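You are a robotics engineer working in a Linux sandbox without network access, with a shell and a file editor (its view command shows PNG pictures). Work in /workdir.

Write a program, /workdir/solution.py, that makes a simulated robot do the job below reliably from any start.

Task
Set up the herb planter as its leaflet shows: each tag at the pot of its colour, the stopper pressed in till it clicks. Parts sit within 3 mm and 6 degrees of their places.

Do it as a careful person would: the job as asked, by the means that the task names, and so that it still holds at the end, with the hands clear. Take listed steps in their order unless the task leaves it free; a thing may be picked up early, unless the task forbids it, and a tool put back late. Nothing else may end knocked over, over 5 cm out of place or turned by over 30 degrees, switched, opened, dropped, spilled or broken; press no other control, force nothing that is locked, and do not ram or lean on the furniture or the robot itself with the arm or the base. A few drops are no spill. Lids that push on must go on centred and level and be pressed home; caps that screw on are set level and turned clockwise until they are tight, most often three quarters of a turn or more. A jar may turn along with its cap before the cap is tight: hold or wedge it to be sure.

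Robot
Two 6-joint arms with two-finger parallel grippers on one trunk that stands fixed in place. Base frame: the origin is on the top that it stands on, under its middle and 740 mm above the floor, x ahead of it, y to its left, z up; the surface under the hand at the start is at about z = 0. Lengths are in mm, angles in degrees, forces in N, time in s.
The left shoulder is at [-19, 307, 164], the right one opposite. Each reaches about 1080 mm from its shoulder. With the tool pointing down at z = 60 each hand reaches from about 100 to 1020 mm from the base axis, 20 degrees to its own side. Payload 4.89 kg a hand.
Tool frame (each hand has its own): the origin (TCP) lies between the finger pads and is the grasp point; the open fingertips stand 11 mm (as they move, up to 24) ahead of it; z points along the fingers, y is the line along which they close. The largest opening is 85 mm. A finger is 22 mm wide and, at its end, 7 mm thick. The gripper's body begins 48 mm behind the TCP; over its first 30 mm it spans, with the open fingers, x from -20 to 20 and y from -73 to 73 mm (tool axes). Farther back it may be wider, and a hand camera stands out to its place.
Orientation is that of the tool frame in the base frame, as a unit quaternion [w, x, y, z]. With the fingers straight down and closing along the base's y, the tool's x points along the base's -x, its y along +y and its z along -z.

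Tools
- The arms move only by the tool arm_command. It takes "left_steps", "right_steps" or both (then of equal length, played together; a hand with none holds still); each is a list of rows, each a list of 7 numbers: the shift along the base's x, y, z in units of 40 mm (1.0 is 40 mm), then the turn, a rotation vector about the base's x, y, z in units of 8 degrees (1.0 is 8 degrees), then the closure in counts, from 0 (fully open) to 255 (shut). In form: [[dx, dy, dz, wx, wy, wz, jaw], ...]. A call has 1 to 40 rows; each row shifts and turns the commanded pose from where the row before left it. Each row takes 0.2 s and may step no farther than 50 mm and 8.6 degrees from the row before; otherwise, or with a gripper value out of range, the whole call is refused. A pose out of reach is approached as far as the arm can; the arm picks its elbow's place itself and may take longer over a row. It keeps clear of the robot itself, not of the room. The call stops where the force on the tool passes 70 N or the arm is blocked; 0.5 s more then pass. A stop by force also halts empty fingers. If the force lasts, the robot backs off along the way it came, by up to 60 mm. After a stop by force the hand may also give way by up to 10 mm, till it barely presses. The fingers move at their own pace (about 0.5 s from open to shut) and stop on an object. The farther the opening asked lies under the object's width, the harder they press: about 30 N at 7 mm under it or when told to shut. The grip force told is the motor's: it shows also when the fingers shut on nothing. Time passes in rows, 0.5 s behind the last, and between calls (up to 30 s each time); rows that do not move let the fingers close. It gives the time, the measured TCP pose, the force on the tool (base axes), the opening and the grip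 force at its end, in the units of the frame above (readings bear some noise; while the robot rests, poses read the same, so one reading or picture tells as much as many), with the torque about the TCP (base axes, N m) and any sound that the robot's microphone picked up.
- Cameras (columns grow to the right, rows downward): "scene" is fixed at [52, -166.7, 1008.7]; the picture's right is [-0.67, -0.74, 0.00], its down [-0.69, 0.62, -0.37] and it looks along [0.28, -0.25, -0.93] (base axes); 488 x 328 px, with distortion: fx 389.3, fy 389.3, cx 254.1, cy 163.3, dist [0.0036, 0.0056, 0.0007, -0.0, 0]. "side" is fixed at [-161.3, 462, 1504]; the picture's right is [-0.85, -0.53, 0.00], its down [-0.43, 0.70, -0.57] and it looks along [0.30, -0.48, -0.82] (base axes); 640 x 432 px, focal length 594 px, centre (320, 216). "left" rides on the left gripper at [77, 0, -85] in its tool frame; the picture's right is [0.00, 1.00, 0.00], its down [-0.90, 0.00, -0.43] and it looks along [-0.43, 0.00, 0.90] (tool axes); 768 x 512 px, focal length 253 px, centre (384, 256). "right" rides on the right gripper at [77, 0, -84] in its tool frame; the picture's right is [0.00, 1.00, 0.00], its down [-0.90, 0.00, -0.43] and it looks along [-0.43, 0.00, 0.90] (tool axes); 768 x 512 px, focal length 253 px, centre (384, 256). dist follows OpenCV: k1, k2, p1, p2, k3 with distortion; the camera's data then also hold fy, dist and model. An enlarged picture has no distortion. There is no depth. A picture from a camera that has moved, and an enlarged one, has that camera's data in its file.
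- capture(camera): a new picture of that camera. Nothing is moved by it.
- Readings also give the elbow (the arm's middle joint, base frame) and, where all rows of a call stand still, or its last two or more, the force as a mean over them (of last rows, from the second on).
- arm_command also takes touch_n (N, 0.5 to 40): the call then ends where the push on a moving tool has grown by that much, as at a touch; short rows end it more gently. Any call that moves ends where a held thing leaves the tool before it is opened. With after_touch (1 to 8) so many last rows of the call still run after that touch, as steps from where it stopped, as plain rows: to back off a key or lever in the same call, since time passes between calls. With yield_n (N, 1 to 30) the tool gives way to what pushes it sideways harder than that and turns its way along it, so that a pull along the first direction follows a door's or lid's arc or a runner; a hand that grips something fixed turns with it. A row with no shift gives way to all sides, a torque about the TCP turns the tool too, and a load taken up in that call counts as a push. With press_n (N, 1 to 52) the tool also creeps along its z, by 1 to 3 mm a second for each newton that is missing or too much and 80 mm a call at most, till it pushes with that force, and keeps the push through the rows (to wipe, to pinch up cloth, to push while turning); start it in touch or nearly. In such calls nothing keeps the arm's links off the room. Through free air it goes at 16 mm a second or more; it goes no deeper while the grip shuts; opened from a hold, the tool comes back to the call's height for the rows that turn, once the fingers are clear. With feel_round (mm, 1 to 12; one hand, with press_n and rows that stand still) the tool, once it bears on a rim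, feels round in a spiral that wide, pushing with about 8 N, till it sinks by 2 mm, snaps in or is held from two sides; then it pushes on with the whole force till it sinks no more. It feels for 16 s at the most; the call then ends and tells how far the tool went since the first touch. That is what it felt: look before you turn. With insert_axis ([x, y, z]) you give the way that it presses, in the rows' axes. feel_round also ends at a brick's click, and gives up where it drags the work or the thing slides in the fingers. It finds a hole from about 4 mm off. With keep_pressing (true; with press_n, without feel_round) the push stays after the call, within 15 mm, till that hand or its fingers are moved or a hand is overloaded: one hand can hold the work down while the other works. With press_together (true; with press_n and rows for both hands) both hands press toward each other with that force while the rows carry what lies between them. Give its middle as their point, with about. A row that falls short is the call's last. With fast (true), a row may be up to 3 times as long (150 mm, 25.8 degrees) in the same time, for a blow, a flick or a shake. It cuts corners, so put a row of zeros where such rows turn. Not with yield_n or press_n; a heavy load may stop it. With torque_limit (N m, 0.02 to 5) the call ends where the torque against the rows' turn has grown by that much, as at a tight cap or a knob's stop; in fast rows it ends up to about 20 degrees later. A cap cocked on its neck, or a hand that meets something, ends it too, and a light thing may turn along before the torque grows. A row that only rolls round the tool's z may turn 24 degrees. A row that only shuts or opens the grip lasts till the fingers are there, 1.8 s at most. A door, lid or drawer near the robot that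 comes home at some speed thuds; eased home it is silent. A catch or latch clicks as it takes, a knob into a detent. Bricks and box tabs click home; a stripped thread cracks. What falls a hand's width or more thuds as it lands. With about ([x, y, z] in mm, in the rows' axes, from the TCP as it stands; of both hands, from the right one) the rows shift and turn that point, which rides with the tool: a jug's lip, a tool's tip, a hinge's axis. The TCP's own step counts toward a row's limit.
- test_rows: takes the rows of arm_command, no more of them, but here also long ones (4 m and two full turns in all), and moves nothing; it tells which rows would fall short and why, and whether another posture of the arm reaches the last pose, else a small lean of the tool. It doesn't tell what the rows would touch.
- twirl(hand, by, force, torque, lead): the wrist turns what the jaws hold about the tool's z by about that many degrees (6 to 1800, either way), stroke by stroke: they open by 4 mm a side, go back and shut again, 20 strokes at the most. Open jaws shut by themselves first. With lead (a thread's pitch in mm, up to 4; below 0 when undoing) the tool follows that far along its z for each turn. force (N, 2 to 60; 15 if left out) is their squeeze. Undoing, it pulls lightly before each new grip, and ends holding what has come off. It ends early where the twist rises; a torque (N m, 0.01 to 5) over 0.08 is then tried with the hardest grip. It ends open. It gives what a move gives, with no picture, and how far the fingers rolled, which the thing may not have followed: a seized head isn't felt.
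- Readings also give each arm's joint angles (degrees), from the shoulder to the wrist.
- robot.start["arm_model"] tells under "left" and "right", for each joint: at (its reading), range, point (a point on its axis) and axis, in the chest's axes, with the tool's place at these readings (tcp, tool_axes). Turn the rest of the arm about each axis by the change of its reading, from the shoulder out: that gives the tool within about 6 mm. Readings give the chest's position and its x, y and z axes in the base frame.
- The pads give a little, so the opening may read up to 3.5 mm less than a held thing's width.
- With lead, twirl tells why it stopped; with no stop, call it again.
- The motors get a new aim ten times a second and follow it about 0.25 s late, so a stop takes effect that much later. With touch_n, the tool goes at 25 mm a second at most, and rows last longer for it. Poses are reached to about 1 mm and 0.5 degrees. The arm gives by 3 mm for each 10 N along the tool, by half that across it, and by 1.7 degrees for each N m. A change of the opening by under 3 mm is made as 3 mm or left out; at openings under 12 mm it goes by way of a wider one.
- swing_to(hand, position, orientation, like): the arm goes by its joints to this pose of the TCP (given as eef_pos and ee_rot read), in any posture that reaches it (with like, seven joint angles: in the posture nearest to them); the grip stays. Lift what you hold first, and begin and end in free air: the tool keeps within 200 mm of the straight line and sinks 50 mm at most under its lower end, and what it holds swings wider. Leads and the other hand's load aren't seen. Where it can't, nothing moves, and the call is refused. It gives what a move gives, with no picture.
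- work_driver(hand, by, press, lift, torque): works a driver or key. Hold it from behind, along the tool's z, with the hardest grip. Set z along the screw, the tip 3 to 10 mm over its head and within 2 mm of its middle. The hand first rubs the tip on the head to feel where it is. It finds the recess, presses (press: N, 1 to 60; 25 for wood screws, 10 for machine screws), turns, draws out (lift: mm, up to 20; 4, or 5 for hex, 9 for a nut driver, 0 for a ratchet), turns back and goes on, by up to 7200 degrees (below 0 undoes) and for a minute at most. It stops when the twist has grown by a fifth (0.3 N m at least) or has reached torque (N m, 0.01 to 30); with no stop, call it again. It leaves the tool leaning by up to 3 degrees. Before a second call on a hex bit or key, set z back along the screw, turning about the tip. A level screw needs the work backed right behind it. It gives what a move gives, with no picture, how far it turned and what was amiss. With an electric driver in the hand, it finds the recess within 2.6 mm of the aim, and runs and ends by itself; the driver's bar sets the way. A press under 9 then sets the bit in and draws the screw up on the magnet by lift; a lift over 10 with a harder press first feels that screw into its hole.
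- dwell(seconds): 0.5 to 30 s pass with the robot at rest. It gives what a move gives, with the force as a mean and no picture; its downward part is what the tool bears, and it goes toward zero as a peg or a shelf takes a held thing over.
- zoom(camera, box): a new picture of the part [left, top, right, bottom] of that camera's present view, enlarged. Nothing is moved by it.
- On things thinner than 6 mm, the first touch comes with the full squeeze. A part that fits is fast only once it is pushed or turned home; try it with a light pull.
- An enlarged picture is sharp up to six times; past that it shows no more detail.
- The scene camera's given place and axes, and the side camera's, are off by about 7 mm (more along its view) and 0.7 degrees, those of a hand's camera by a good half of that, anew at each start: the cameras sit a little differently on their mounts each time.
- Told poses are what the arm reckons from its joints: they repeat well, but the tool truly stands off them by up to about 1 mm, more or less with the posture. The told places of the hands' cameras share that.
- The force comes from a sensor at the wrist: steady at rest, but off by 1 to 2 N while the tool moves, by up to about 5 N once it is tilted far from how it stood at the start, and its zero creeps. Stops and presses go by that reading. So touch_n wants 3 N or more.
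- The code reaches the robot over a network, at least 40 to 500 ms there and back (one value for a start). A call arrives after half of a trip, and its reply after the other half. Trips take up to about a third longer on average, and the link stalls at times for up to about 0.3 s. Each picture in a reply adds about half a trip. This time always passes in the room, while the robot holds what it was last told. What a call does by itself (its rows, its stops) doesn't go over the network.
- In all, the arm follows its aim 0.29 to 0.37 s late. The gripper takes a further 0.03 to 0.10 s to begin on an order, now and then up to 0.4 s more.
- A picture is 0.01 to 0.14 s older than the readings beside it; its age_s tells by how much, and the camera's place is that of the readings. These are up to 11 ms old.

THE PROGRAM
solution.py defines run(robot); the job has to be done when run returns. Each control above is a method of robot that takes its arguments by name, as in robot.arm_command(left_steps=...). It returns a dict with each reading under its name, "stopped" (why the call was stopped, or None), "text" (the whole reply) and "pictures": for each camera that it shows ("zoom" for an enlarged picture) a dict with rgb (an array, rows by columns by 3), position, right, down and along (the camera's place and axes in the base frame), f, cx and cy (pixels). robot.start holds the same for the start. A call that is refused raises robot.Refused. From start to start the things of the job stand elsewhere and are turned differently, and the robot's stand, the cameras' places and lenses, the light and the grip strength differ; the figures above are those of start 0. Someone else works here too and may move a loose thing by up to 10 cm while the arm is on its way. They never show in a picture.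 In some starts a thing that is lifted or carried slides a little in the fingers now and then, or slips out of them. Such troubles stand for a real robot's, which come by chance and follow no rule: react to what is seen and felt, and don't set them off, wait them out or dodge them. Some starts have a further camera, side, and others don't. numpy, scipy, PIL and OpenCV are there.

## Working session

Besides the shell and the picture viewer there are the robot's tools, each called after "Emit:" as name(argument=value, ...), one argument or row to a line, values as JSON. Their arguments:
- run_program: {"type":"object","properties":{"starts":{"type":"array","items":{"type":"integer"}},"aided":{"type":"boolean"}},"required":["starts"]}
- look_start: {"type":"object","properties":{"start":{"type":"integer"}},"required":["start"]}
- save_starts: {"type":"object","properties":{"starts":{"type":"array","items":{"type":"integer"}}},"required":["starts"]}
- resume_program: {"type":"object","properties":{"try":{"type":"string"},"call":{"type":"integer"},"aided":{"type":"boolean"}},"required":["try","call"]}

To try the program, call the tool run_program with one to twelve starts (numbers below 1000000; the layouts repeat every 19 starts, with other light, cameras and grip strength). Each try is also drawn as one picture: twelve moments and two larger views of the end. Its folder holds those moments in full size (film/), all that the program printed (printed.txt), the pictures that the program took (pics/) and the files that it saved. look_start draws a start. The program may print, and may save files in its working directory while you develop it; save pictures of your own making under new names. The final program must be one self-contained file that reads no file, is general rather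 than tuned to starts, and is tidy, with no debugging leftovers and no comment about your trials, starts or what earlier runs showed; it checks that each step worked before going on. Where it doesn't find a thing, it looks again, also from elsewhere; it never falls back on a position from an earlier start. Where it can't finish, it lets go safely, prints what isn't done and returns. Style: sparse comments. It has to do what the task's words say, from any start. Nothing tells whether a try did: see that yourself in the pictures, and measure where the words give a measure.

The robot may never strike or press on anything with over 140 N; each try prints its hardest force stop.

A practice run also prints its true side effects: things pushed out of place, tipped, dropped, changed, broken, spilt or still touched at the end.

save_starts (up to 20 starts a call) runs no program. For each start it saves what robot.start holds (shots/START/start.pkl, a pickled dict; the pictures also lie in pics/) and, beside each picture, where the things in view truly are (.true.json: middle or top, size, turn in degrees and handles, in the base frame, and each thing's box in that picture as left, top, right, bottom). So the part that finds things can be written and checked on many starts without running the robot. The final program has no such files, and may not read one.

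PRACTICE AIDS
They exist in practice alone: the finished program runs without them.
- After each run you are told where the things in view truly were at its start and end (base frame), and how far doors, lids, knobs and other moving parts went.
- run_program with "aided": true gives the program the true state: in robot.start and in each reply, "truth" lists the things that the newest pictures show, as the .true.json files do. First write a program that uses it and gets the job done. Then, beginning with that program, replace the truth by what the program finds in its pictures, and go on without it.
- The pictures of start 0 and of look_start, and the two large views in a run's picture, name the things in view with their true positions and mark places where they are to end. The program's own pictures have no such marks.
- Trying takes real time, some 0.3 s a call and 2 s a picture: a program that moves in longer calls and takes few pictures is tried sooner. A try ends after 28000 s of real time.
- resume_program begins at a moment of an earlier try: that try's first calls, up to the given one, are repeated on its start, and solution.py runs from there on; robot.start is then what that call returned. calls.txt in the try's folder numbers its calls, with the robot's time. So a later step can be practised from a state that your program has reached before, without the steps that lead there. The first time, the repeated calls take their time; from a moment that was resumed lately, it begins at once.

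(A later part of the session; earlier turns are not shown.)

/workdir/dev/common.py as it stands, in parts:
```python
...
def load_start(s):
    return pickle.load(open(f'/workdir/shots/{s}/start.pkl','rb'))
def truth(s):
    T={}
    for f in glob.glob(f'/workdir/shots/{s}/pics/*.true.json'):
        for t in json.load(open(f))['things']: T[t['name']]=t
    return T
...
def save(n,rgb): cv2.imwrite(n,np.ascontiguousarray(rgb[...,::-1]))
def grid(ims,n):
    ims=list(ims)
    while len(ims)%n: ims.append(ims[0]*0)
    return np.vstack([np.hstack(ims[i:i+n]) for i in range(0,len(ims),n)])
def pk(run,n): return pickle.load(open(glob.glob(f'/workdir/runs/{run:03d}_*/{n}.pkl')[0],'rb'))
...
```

View /tmp/a.png

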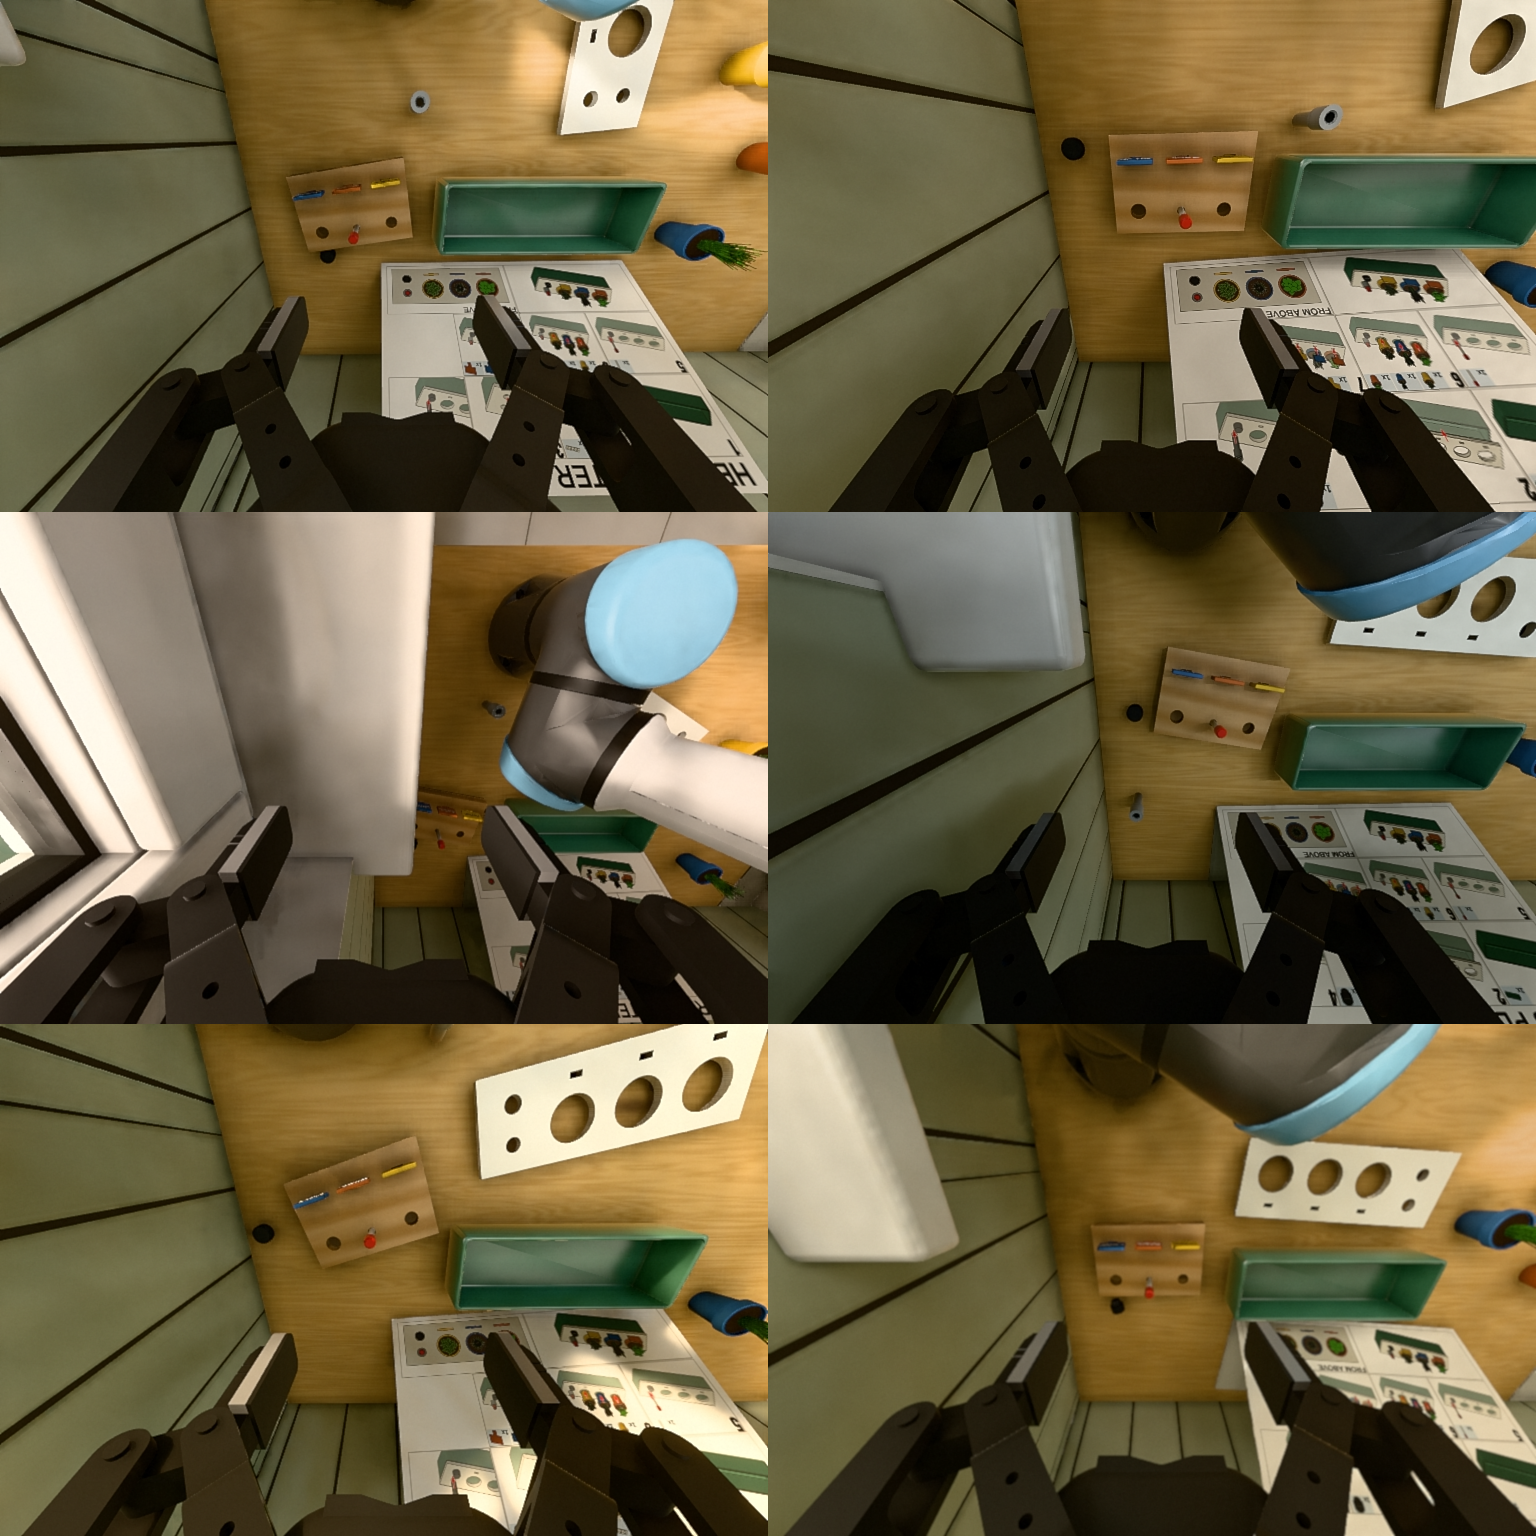

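View /tmp/b.png

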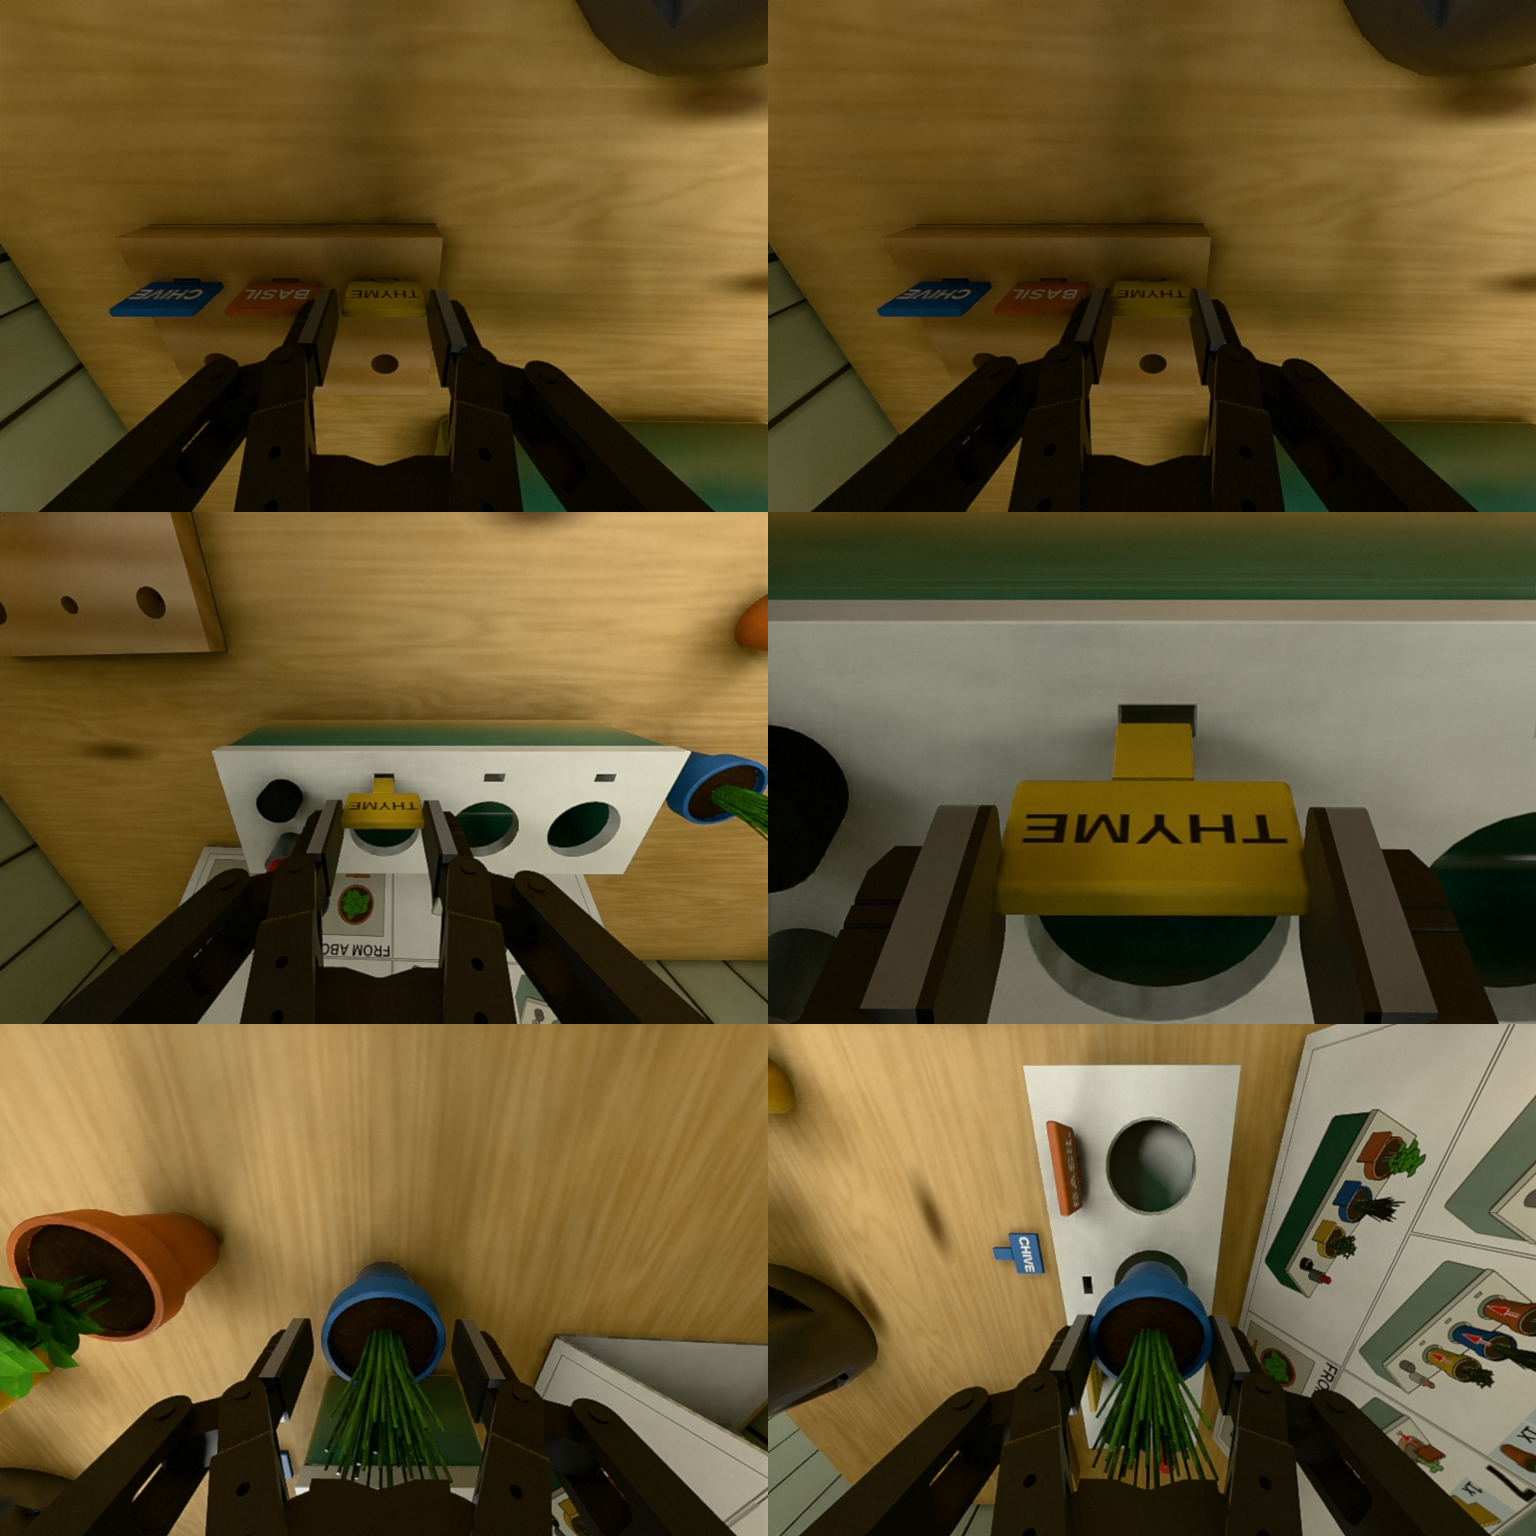

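```bash
cd /workdir; cat > /tmp/l.py <<'E'
import sys; sys.path.insert(0,'dev')
from common import *
from scipy.spatial.transform import Rotation as Rot
np.set_printoptions(precision=3,suppress=True,linewidth=200)
for s in range(19):
    st=load_start(s)
    o=[]
    for n in ('left','right'):
        p=st['pictures'][n];w,x,y,z=st[n+'_ee_rot'];R=Rot.from_quat([x,y,z,w]).as_matrix()
        o+=[np.round(R.T@(np.array(p['position'])-st[n+'_eef_pos']),1),R.T@p['along'],round(p['f'],1),p['cx'],p['cy'],p['rgb'].shape[:2],p.get('dist')]
    print(s,*o)
    print('     ',st['chest position'],st['chest axes'][0], st['arm_model']['right']['joints'][0] if 'joints' in st['arm_model']['right'] else '')
print(st['arm_model']['right'])
print(st.keys()); print(st['text'][:1500])
E
python /tmp/l.py
```

```text
0 [ 77.1   0.8 -84. ] [-0.432  0.     0.902] 253.2 384.0 256.0 (512, 768) None [ 77.2   0.5 -83. ] [-0.432  0.001  0.902] 253.2 384.0 256.0 (512, 768) None
      [-0.1, -0.0, 164.2] [1.0, 0.0004, 0.0] 
1 [ 76.2   0.3 -84.1] [-0.431 -0.001  0.902] 253.2 384.0 256.0 (512, 768) None [ 75.6  -0.1 -81.8] [-0.431 -0.001  0.902] 253.2 384.0 256.0 (512, 768) None
      [-0.0, -0.0, 164.0] [1.0, 0.0004, 0.0] 
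2 [ 77.1   0.  -83.7] [-0.43   0.     0.903] 253.2 384.0 256.0 (512, 768) None [ 77.4  -0.3 -83.2] [-0.43   0.001  0.903] 253.2 384.0 256.0 (512, 768) None
      [-0.0, 0.0, 164.0] [1.0, 0.0004, 0.0] 
3 [ 77.    0.6 -84.2] [-0.431  0.     0.902] 253.2 384.0 256.0 (512, 768) None [ 75.1   0.7 -80.6] [-0.43   0.001  0.903] 253.2 384.0 256.0 (512, 768) None
      [-0.0, -0.2, 164.1] [1.0, 0.0004, 0.0] 
4 [ 76.6   0.2 -84. ] [-0.431  0.001  0.902] 253.2 384.0 256.0 (512, 768) None [ 76.5   0.9 -83.2] [-0.431 -0.     0.902] 253.2 384.0 256.0 (512, 768) None
      [0.1, 0.1, 164.0] [1.0, 0.0004, 0.0] 
5 [ 76.6  -0.1 -84.1] [-0.43  -0.001  0.903] 253.2 384.0 256.0 (512, 768) None [ 76.3  -0.7 -82.9] [-0.43  -0.001  0.903] 253.2 384.0 256.0 (512, 768) None
      [-0.1, 0.1, 164.1] [1.0, 0.0004, 0.0] 
6 [ 76.4  -0.1 -84.4] [-0.431  0.     0.902] 253.2 384.0 256.0 (512, 768) None [ 76.4  -0.3 -83.4] [-0.431  0.001  0.902] 253.2 384.0 256.0 (512, 768) None
      [0.2, 0.1, 163.9] [1.0, 0.0004, 0.0] 
7 [ 76.4  -0.1 -84.1] [-0.429 -0.     0.903] 253.2 384.0 256.0 (512, 768) None [ 76.4  -0.9 -83.1] [-0.429  0.     0.903] 253.2 384.0 256.0 (512, 768) None
      [-0.2, 0.1, 164.0] [1.0, 0.0004, 0.0] 
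8 [ 77.2  -0.2 -83.7] [-0.43  -0.001  0.903] 253.2 384.0 256.0 (512, 768) None [ 77.6   0.4 -83.4] [-0.43   0.     0.903] 253.2 384.0 256.0 (512, 768) None
      [-0.1, 0.0, 164.0] [1.0, 0.0004, 0.0] 
9 [ 77.1  -0.4 -84.4] [-0.43   0.     0.903] 253.2 384.0 256.0 (512, 768) None [ 77.3  -0.3 -83.5] [-0.43   0.001  0.903] 253.2 384.0 256.0 (512, 768) None
      [-0.0, 0.0, 163.9] [1.0, 0.0004, 0.0] 
10 [ 76.9   0.2 -84.2] [-0.43  -0.001  0.903] 253.2 384.0 256.0 (512, 768) None [ 77.3   0.5 -83.7] [-0.431 -0.002  0.902] 253.2 384.0 256.0 (512, 768) None
      [-0.1, -0.1, 164.0] [1.0, 0.0004, 0.0] 
11 [ 76.7  -0.2 -84. ] [-0.43  -0.001  0.903] 253.2 384.0 256.0 (512, 768) None [ 77.   -1.2 -83.5] [-0.431  0.001  0.902] 253.2 384.0 256.0 (512, 768) None
      [0.0, -0.0, 164.1] [1.0, 0.0004, 0.0] 
12 [ 77.5  -0.2 -84.2] [-0.429  0.     0.903] 253.2 384.0 256.0 (512, 768) None [ 77.6   0.4 -83.2] [-0.43  -0.001  0.903] 253.2 384.0 256.0 (512, 768) None
      [-0.0, -0.1, 163.8] [1.0, 0.0004, 0.0] 
13 [ 76.8   0.5 -84.2] [-0.43  -0.001  0.903] 253.2 384.0 256.0 (512, 768) None [ 76.6   1.3 -83.2] [-0.431 -0.001  0.902] 253.2 384.0 256.0 (512, 768) None
      [-0.0, 0.2, 163.9] [1.0, 0.0004, 0.0] 
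14 [ 77.4   0.1 -84.1] [-0.429  0.001  0.903] 253.2 384.0 256.0 (512, 768) None [ 77.5   0.9 -83.1] [-0.429  0.     0.903] 253.2 384.0 256.0 (512, 768) None
      [0.2, -0.1, 164.0] [1.0, 0.0004, 0.0] 
15 [ 77.2   0.4 -84. ] [-0.429  0.001  0.903] 253.2 384.0 256.0 (512, 768) None [ 77.4   0.5 -83.5] [-0.428  0.001  0.904] 253.2 384.0 256.0 (512, 768) None
      [0.1, -0.0, 164.0] [1.0, 0.0004, 0.0] 
16 [ 76.5  -0.6 -84.2] [-0.43   0.001  0.903] 253.2 384.0 256.0 (512, 768) None [ 76.9  -0.5 -83.3] [-0.431 -0.     0.903] 253.2 384.0 256.0 (512, 768) None
      [-0.2, 0.1, 163.9] [1.0, 0.0004, 0.0] 
17 [ 77.1  -0.5 -83.9] [-0.43   0.001  0.903] 253.2 384.0 256.0 (512, 768) None [ 77.7  -0.6 -83.3] [-0.429  0.001  0.903] 253.2 384.0 256.0 (512, 768) None
      [0.1, -0.1, 164.1] [1.0, 0.0004, 0.0] 
18 [ 76.6   0.4 -84. ] [-0.43   0.     0.903] 253.2 384.0 256.0 (512, 768) None [ 76.2  -0.  -83.6] [-0.429  0.001  0.903] 253.2 384.0 256.0 (512, 768) None
      [0.2, 0.0, 163.9] [1.0, 0.0004, 0.0] 
{'at': [-97.68, -34.97, 0.0, 111.93, 77.03, 89.94, -97.72], 'range': [[-170.0, 170.0], [-95.0, 112.0], [0.0, 0.0], [2.0, 164.0], [-66.0, 273.0], [-170.0, 170.0], [-175.0, 175.0]], 'point': [[60.0, -420.0, 0.0], [196.8, -438.4, 0.0], [196.8, -438.4, 0.0], [99.5, -179.5, 348.3], [48.5, -558.0, 436.8], [174.3, -574.9, 436.8], [161.1, -674.2, 336.9]], 'axis': [[0.0, 0.0, 1.0], [0.991, -0.1336, 0.0], [0.0, 0.0, 0.0], [0.991, -0.1336, 0.0], [-0.991, 0.1336, 0.0], [0.1336, 0.991, -0.0012], [0.0009, -0.0014, -1.0]], 'slides': [False, False, False, False, False, False, False], 'tcp': [161.2, -674.4, 194.8], 'tool_axes': [[-1.0, -0.0007, -0.0009], [-0.0007, 1.0, -0.0014], [0.0009, -0.0014, -1.0]]}
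dict_keys(['stopped', 'text', 'clock', 'left_eef_pos', 'left_ee_rot', 'left_contact_force', 'left_ft_torque', 'left_grip_width', 'left_grasp_force', 'left_joint angles', 'left_elbow', 'right_eef_pos', 'right_ee_rot', 'right_contact_force', 'right_ft_torque', 'right_grip_width', 'right_grasp_force', 'right_joint angles', 'right_elbow', 'chest position', 'chest axes', 'pictures', 'arm_model'])
clock: 0.0
left_eef_pos: [475.1, -24.7, 264.9]
left_ee_rot: [0.0, -0.001, 1.0, 0.0]
left_contact_force: [0.0, 0.0, 0.0]
left_ft_torque: [0.0, 0.0, 0.0]
left_grip_width: 85.3
left_grasp_force: 0.0
left_joint angles: [34.3, 14.6, 0.0, 85.4, 100.1, 90.0, 34.3]
left_elbow: [144.9, 353.9, 575.1]
right_eef_pos: [161.5, -674.2, 359.0]
right_ee_rot: [0.001, -0.001, 1.0, -0.001]
right_contact_force: [0.0, 0.0, 0.0]
right_ft_torque: [0.0, 0.0, 0.0]
right_grip_width: 85.3
right_grasp_force: 0.2
right_joint angles: [-97.7, -35.0, 0.0, 111.9, 77.0, 89.9, -97.7]
right_elbow: [100.0, -179.0, 511.9]
chest position: [0.2, 0.0, 163.9]
chest axes: [[1.0, 0.0004, 0.0], [-0.0004, 1.0, 0.0], [0.0, 0.0, 1.0]]
```

```bash
cd /workdir; df -h . /tmp | cat; du -sh runs/*; ls runs/010_start0 runs/010_start0/pics | head -60; cat runs/010_start0/printed.txt | cut -c1-200 | sed -n 1,60p; cat runs/010_start0/pics/$(ls runs/010_start0/pics | grep json | sed -n 12p)
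```

```text
Filesystem      Size  Used Avail Use% Mounted on
/dev/vda        252G  1.8G   80G   3% /
/dev/vda        252G  1.8G   80G   3% /
11M	runs/002_start0
41M	runs/003_start0
46M	runs/004_start0
26M	runs/005_start0
26M	runs/006_start0
28M	runs/007_start0
33M	runs/008_start0
33M	runs/009_start0
66M	runs/010_start0
runs/010_start0:
b0.pkl
b1.pkl
b2.pkl
b3.pkl
b3z.pkl
bp0.pkl
bp1.pkl
bp3.pkl
bp3z.pkl
bs.pkl
calls.txt
f0.pkl
f1.pkl
f2.pkl
f3.pkl
f3z.pkl
film
film.png
fs.pkl
g.pkl
o0.pkl
o1.pkl
o3.pkl
o3z.pkl
pics
printed.txt
solution.py
tmp.pkl
y0.pkl
y1.pkl
y2.pkl
y3.pkl
y3z.pkl
ys.pkl

runs/010_start0/pics:
104_right.json
104_right.png
106_left.json
106_left.png
108_right.json
108_right.png
110_right.json
110_right.png
112_right.json
112_right.png
116_right.json
116_right.png
117_right.json
117_right.png
120_right.json
120_right.png
125_zoom.json
125_zoom.png
126_right.json
126_right.png
129_right.json
129_right.png
130_zoom.json
   TRUTH gauge float [300.0, -609.0, 41.0] -89.0 0 [5.0, 77.0]
r 7 {} [299.9, -608.8, 219.9] F [0.3, 0.0, -0.2] w 24.4 0.0  
   TRUTH gauge float [300.0, -609.0, 41.0] -89.0 0 [5.0, 77.0]
r 3 {} [300.3, -609.3, 137.8] F [-0.2, -0.2, 0.4] w 24.4 0.1  
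   TRUTH gauge float [300.0, -609.0, 41.0] -89.0 0 [5.0, 77.0]
r 1 {} [299.9, -608.7, 137.1] F [0.3, -0.4, 0.2] w 24.4 0.0  
r 7 {'touch_n': 8} [300.2, -609.0, 87.5] F [-0.2, -0.6, -0.4] w 24.4 0.2  
   TRUTH gauge float [300.0, -609.0, 41.0] -89.0 0 [5.0, 77.0]
r 4 {} [300.1, -608.9, 87.5] F [0.1, -0.6, 0.0] w 14.1 30.3  
r 3 {} [300.1, -608.6, 117.8] F [-0.4, 0.0, -0.8] w 14.1 30.1  
r 4 {} [300.0, -608.9, 257.6] F [0.2, 0.5, -0.3] w 14.1 29.7  
r 10 {} [380.2, -289.9, 272.1] F [0.8, -0.1, -0.6] w 14.1 29.5  
r 6 {} [455.0, -466.5, 292.2] F [-0.4, 0.0, -0.4] w 14.1 29.7  
r 4 {} [455.1, -466.5, 187.2] F [0.2, -0.6, 0.0] w 14.1 30.0  
   TRUTH gauge float [455.0, -467.0, 141.0] -88.0 0 [105.0, 177.0]
r 16 {'touch_n': 6} [455.1, -466.3, 126.7] F [0.1, 0.0, 1.4] w 14.1 29.7 stopped in row 16 (right hand): the force on the t 
   TRUTH gauge float [455.0, -467.0, 80.0] -88.0 0 [44.0, 116.0]
r 3 {} [455.1, -466.3, 126.7] F [0.0, 0.3, 0.4] w 22.4 0.1  
r 4 {} [454.8, -466.1, 236.4] F [0.1, -0.4, 0.7] w 22.9 0.0  
   TRUTH gauge float [455.0, -467.0, 80.0] -88.0 0 [44.0, 116.0]
   TRUTH yellow thyme tag [237.0, -556.0, 27.0] -89.0 0 [5.0, 49.0]
r 12 {} [237.0, -556.0, 219.6] F [0.1, 1.5, -0.4] w 44.9 0.1  
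   TRUTH yellow thyme tag [237.0, -556.0, 27.0] -89.0 0 [5.0, 49.0]
r 4 {} [236.0, -556.0, 113.7] F [-0.1, 0.4, 0.1] w 44.4 0.0  
   TRUTH yellow thyme tag [237.0, -556.0, 27.0] -89.0 0 [5.0, 49.0]
r 1 {} [237.4, -556.2, 112.8] F [0.0, -0.1, 0.5] w 44.9 0.1  
r 7 {'touch_n': 8} [236.8, -556.7, 63.2] F [0.4, -0.3, 0.0] w 44.4 0.1  
   TRUTH yellow thyme tag [237.0, -556.0, 27.0] -89.0 0 [5.0, 49.0]
r 4 {} [236.8, -556.8, 63.4] F [0.5, 0.0, 0.2] w 40.0 29.9  
r 3 {} [237.4, -555.2, 92.3] F [-0.1, -0.1, -0.5] w 40.0 29.5  
r 5 {} [236.6, -555.6, 233.6] F [-0.1, -0.3, 0.0] w 40.0 30.1  
r 9 {} [379.2, -290.0, 247.7] F [0.4, 0.0, -0.2] w 40.0 29.5  
r 4 {} [401.4, -401.0, 246.6] F [-0.2, 0.0, -1.0] w 40.0 29.8  
r 4 {} [401.0, -400.1, 139.9] F [0.3, -0.4, -1.0] w 40.0 29.1  
   TRUTH yellow thyme tag [401.0, -400.0, 104.0] -90.0 0 [82.0, 126.0]
r 7 {'touch_n': 6} [401.2, -400.3, 118.6] F [-0.5, -1.0, 0.1] w 40.0 30.2 stopped in row 7 (right hand): the force on the to 
   TRUTH yellow thyme tag [401.0, -400.0, 82.0] -90.0 0 [60.0, 104.0]
r 3 {} [401.1, -400.2, 118.6] F [-0.8, -0.9, -0.5] w 48.0 0.0  
r 4 {} [400.9, -400.2, 228.1] F [-0.5, 0.0, -0.6] w 48.0 0.0  
   TRUTH yellow thyme tag [401.0, -400.0, 82.0] -90.0 0 [60.0, 104.0]
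   TRUTH blue chive tag [239.0, -666.0, 27.0] -89.0 0 [5.0, 49.0]
r 9 {} [239.4, -665.7, 220.2] F [-0.1, 0.4, -0.5] w 44.9 0.0  
   TRUTH blue chive tag [239.0, -666.0, 27.0] -89.0 0 [5.0, 49.0]
r 4 {} [239.0, -665.9, 113.1] F [0.6, 0.1, -0.3] w 44.9 0.2  
   TRUTH blue chive tag [239.0, -666.0, 27.0] -89.0 0 [5.0, 49.0]
r 1 {} [239.0, -666.0, 113.2] F [0.6, 0.0, -0.4] w 44.9 0.1  
r 7 {'touch_n': 8} [238.5, -665.7, 62.8] F [0.5, -0.5, 0.4] w 44.9 0.0  
   TRUTH blue chive tag [239.0, -666.0, 27.0] -89.0 0 [5.0, 49.0]
r 4 {} [238.5, -665.8, 62.9] F [0.4, -0.4, 0.6] w 40.0 30.0  
r 4 {} [239.2, -666.4, 93.3] F [0.5, -0.1, -0.4] w 40.0 30.6  
r 4 {} [239.1, -666.1, 233.5] F [-0.8, -0.1, -0.4] w 40.0 29.4  
r 12 {} [379.2, -289.7, 247.5] F [0.2, -0.6, -0.5] w 40.0 30.0  
r 2 {} [402.3, -330.8, 245.5] F [-0.1, 0.3, -0.6] w 40.0 29.7  
r 4 {} [402.6, -330.2, 141.0] F [-0.3, -0.3, -0.4] w 40.0 29.4  
   TRUTH blue chive tag [403.0, -330.0, 105.0] -90.0 0 [83.0, 127.0]
r 7 {'touch_n': 6} [403.1, -330.3, 135.7] F [0.2, -0.3, 1.7] w 40.0 30.1 stopped in row 4 (right hand): the force on the to 
   TRUTH blue chive tag [404.0, -330.0, 100.0] -90.0 0 [78.0, 122.0]
r 3 {} [403.0, -330.3, 135.7] F [-0.2, -0.2, 0.6] w 48.0 0.2  
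r 4 {} [402.4, -330.1, 245.7] F [-0.8, -0.3, -1.3] w 48.0 0.1  
   TRUTH blue chive tag [317.0, -335.0, 3.0] -91.0 90 [0.0, 5.0]
{"position": [454.9, -388.4, 270.4], "right": [1.0, 0.0051, 0.0001], "down": [0.0045, -0.9023, 0.4313], "along": [0.0022, -0.4313, -0.9023], "f": 1110.7, "cx": 386.4, "cy": 236.7, "age_s": 0.024}
```

```bash
cd /workdir; cat > /tmp/l.py <<'E'
import sys; sys.path.insert(0,'dev')
from common import *
np.set_printoptions(precision=2,suppress=True,linewidth=200)
import pickle
p=pk(5,'g1z');print({k:v for k,v in p.items() if k!='rgb'})
ims=[pk(5,n)['rgb'] for n in ('g0z','g1z','gj120','gj255')]
save('/tmp/a.png',grid([cv2.resize(i,(768,512)) for i in ims],2))
for s in (1,7,11):
    T=truth(s)
    for n in ('herb planter leaflet','filler stopper'): print(s,T.get(n))
print(set(n for s in range(19) for n in truth(s)))
E
python /tmp/l.py
```

```text
{'position': array([380.1,  29.6, 146.5]), 'right': array([ 1., -0.,  0.]), 'down': array([-0., -0.,  1.]), 'along': array([-0., -1., -0.]), 'f': 836.5, 'cx': 382.5, 'cy': -32.7, 'age_s': 0.03, 'tcp': array([379.6, -80.1, 180.3]), 'R': array([[ 0.  ,  1.  , -0.  ],
       [ 0.43, -0.  , -0.9 ],
       [-0.9 ,  0.  , -0.43]])}
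1 {'name': 'herb planter leaflet', 'centre': [572.0, -227.0, 133.0], 'size': [420.0, 193.0, 265.0], 'yaw': -90.0, 'tilt': 0, 'foot_top_z': [0.0, 265.0], 'box': [0, 191, 418, 460]}
1 {'name': 'filler stopper', 'centre': [457.0, -527.0, 12.0], 'size': [25.0, 25.0, 24.0], 'yaw': 79.0, 'tilt': 0, 'foot_top_z': [0.0, 24.0], 'box': [14, 167, 51, 187]}
7 {'name': 'herb planter leaflet', 'centre': [637.0, -246.0, 133.0], 'size': [420.0, 193.0, 265.0], 'yaw': -86.0, 'tilt': 0, 'foot_top_z': [0.0, 265.0], 'box': [0, 236, 379, 512]}
7 {'name': 'filler stopper', 'centre': [504.0, -602.0, 12.0], 'size': [25.0, 25.0, 24.0], 'yaw': 80.0, 'tilt': 90, 'foot_top_z': [-3.0, 27.0]}
11 {'name': 'herb planter leaflet', 'centre': [562.0, -180.0, 133.0], 'size': [420.0, 193.0, 265.0], 'yaw': -89.0, 'tilt': 0, 'foot_top_z': [0.0, 265.0], 'box': [52, 235, 451, 465]}
11 {'name': 'filler stopper', 'centre': [372.0, -429.0, 26.0], 'size': [25.0, 25.0, 24.0], 'yaw': -62.0, 'tilt': 0, 'foot_top_z': [14.0, 38.0], 'box': [105, 176, 132, 195]}
{'return spring', 'orange basil tag', 'orange basil pot', 'planter parts holder', 'blue chive tag', 'herb planter leaflet', 'filler stopper', 'planter tank', 'blue chive pot', 'planter deck', 'yellow thyme pot', 'yellow thyme tag', 'gauge tube', 'gauge float', 'spring holder', 'post cap'}
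```

View /tmp/a.png

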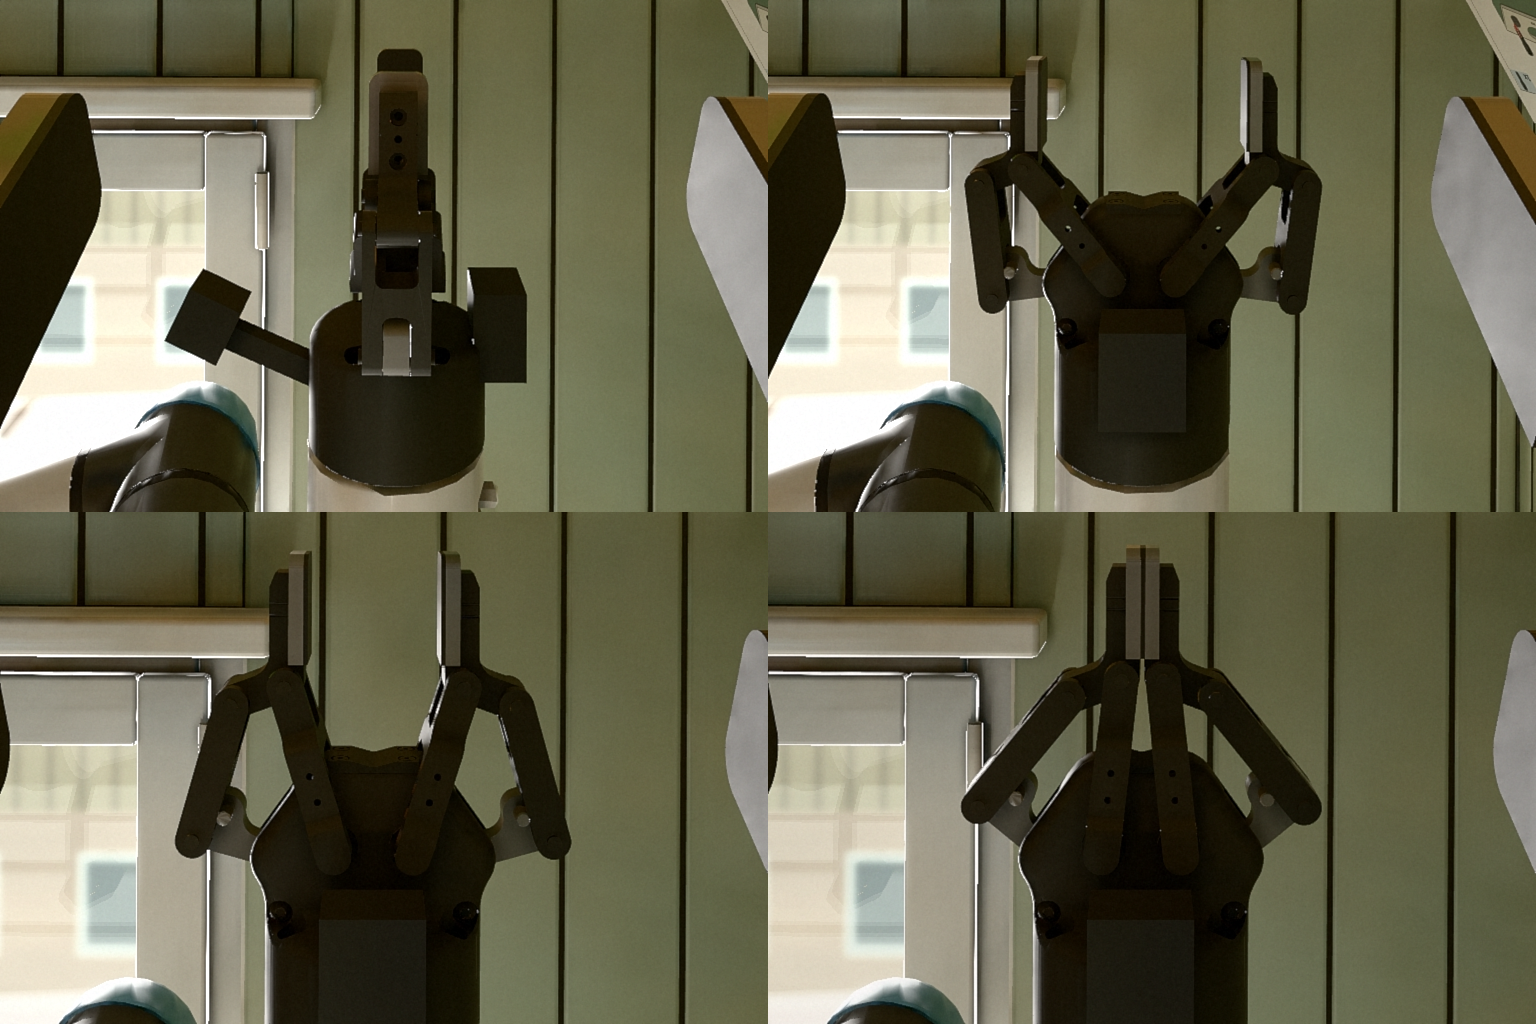

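```bash
cd /workdir; cat > /tmp/l.py <<'E'
import sys; sys.path.insert(0,'dev')
from common import *
from scipy.spatial.transform import Rotation as Rot
np.set_printoptions(precision=2,suppress=True,linewidth=200)
for run in (4,10):
  for f in sorted(glob.glob(f'runs/{run:03d}_*/*.pkl')):
    p=pickle.load(open(f,'rb'))
    if 'R' not in p or p['f']>260: continue
    R=p['R'];C=np.stack([p['right'],p['down'],p['along']],1)
    M=R.T@C; N=np.array([[0,-.9026,-.4305],[1,0,0],[0,-.4305,.9026]])
    print(os.path.basename(f),p['tcp'],R[:,0],R.T@(p['position']-p['tcp']),Rot.from_matrix(N.T@M).as_rotvec(degrees=True))
E
python /tmp/l.py; cat runs/010_start0/calls.txt | head -20
```

```text
d0.pkl [ 379.4 -354.7  199.8] [-1.  0.  0.] [ 76.87   0.53 -83.35] [-0.18  0.14  0.  ]
d1.pkl [ 330.4 -355.3  130.2] [-1.  0.  0.] [ 76.9   0.9 -83. ] [-0.09  0.02 -0.06]
d2.pkl [ 265.6 -355.3  102.2] [-1.  0. -0.] [ 76.83   0.6  -83.45] [ 0.02  0.04 -0.07]
d3.pkl [ 330.4 -355.4  129.7] [-0. -1. -0.] [ 76.18  -0.26 -83.21] [ 0.03  0.09 -0.16]
d4.pkl [ 330.2 -354.8  129.6] [-0.  1. -0.] [ 77.75  -0.05 -83.33] [0.09 0.19 0.01]
h0.pkl [ 300.5 -559.3  140.8] [-1.    0.01  0.  ] [ 76.94   1.04 -83.19] [-0.12 -0.08 -0.14]
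h1.pkl [ 189.7 -610.3  110.4] [-1.   -0.   -0.01] [ 76.5    1.04 -83.06] [-0.01  0.   -0.01]
h2.pkl [ 390.9 -640.4  109.9] [0. 1. 0.] [ 77.52   0.36 -83.19] [ 0.06 -0.03  0.03]
p0.pkl [329.4   0.3 200.2] [-1. -0. -0.] [ 76.73   0.55 -84.05] [0.01 0.02 0.  ]
p1.pkl [309.3 -20.5 130. ] [0.   1.   0.01] [ 77.09   0.01 -83.76] [-0.    0.13 -0.1 ]
b0.pkl [ 238.5 -665.7   62.8] [-1.   -0.02 -0.  ] [ 76.57   0.82 -83.31] [-0.02  0.05 -0.07]
b1.pkl [ 238.5 -665.8   62.9] [-1.   -0.02 -0.  ] [ 76.56   0.92 -83.41] [-0.02  0.05 -0.07]
b2.pkl [ 379.2 -289.7  247.5] [-1. -0. -0.] [ 76.23   0.17 -83.15] [-0.06  0.07  0.17]
b3.pkl [ 402.6 -330.2  141. ] [-1.  0. -0.] [ 76.54   0.63 -83.15] [-0.1   0.09 -0.09]
bp0.pkl [ 425.5 -145.3   65.7] [-0.01  1.    0.  ] [ 77.86  -0.01 -83.17] [-0.03  0.15  0.05]
bp1.pkl [ 425.3 -145.3   66. ] [-0.01  1.    0.  ] [ 77.74   0.18 -83.28] [0.03 0.14 0.03]
bp3.pkl [ 443.  -329.7  146.7] [ 0.  1. -0.] [ 77.18  -0.04 -83.21] [0.16 0.1  0.04]
f0.pkl [ 300.2 -609.    87.5] [0.   1.   0.01] [ 77.87  -0.36 -83.26] [-0.04  0.23 -0.02]
f1.pkl [ 300.1 -608.9   87.5] [0.   1.   0.01] [ 77.87  -0.26 -83.36] [-0.03  0.23 -0.02]
f2.pkl [ 380.2 -289.9  272.1] [-0.  1. -0.] [ 77.7    0.09 -83.1 ] [-0.04  0.07 -0.05]
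f3.pkl [ 455.1 -466.5  187.2] [-0.  1. -0.] [ 77.98  -0.1  -83.21] [ 0.02  0.15 -0.07]
g.pkl [379.3 -60.2 189.7] [-0.    0.43 -0.9 ] [ 77.42   0.11 -84.74] [-0.01  0.01  0.11]
o0.pkl [ 237.  -610.6   57.6] [-1.   -0.02 -0.  ] [ 76.9   0.8 -83.2] [-0.13  0.03 -0.05]
o1.pkl [ 237.  -610.6   57.8] [-1.   -0.02 -0.  ] [ 76.9   0.8 -83.1] [-0.13  0.01 -0.05]
o3.pkl [ 400.8 -258.4  134.8] [-1.  0.  0.] [ 76.8   0.7 -83.4] [-0.11  0.06 -0.04]
tmp.pkl [ 442.7 -329.9  209.8] [0. 1. 0.] [ 77.6    0.28 -83.9 ] [ 0.08  0.01 -0.01]
y0.pkl [ 236.8 -556.7   63.2] [-1.   -0.01  0.  ] [ 76.73   0.83 -83.39] [-0.15  0.   -0.16]
y1.pkl [ 236.8 -556.8   63.4] [-1.   -0.01  0.  ] [ 76.73   0.93 -83.39] [-0.14  0.03 -0.15]
y2.pkl [ 379.2 -290.   247.7] [-1.   -0.01 -0.  ] [ 76.47   0.37 -83.11] [-0.08  0.02 -0.09]
y3.pkl [ 401.  -400.1  139.9] [-1.    0.01  0.  ] [ 76.87   0.64 -83.55] [-0.07  0.07 -0.04]
1 2.1 s arm_command
2 3.9 s arm_command
3 7.2 s arm_command
4 7.5 s capture
5 9.5 s arm_command
6 9.8 s capture
7 11.1 s arm_command
8 11.4 s capture
9 13.7 s arm_command
10 16.1 s arm_command
11 16.3 s capture
12 18.0 s arm_command
13 19.8 s dwell
14 21.8 s arm_command
15 23.3 s arm_command
16 26.1 s arm_command
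17 26.4 s capture
18 26.7 s zoom
19 27.2 s capture
20 29.2 s arm_command
```

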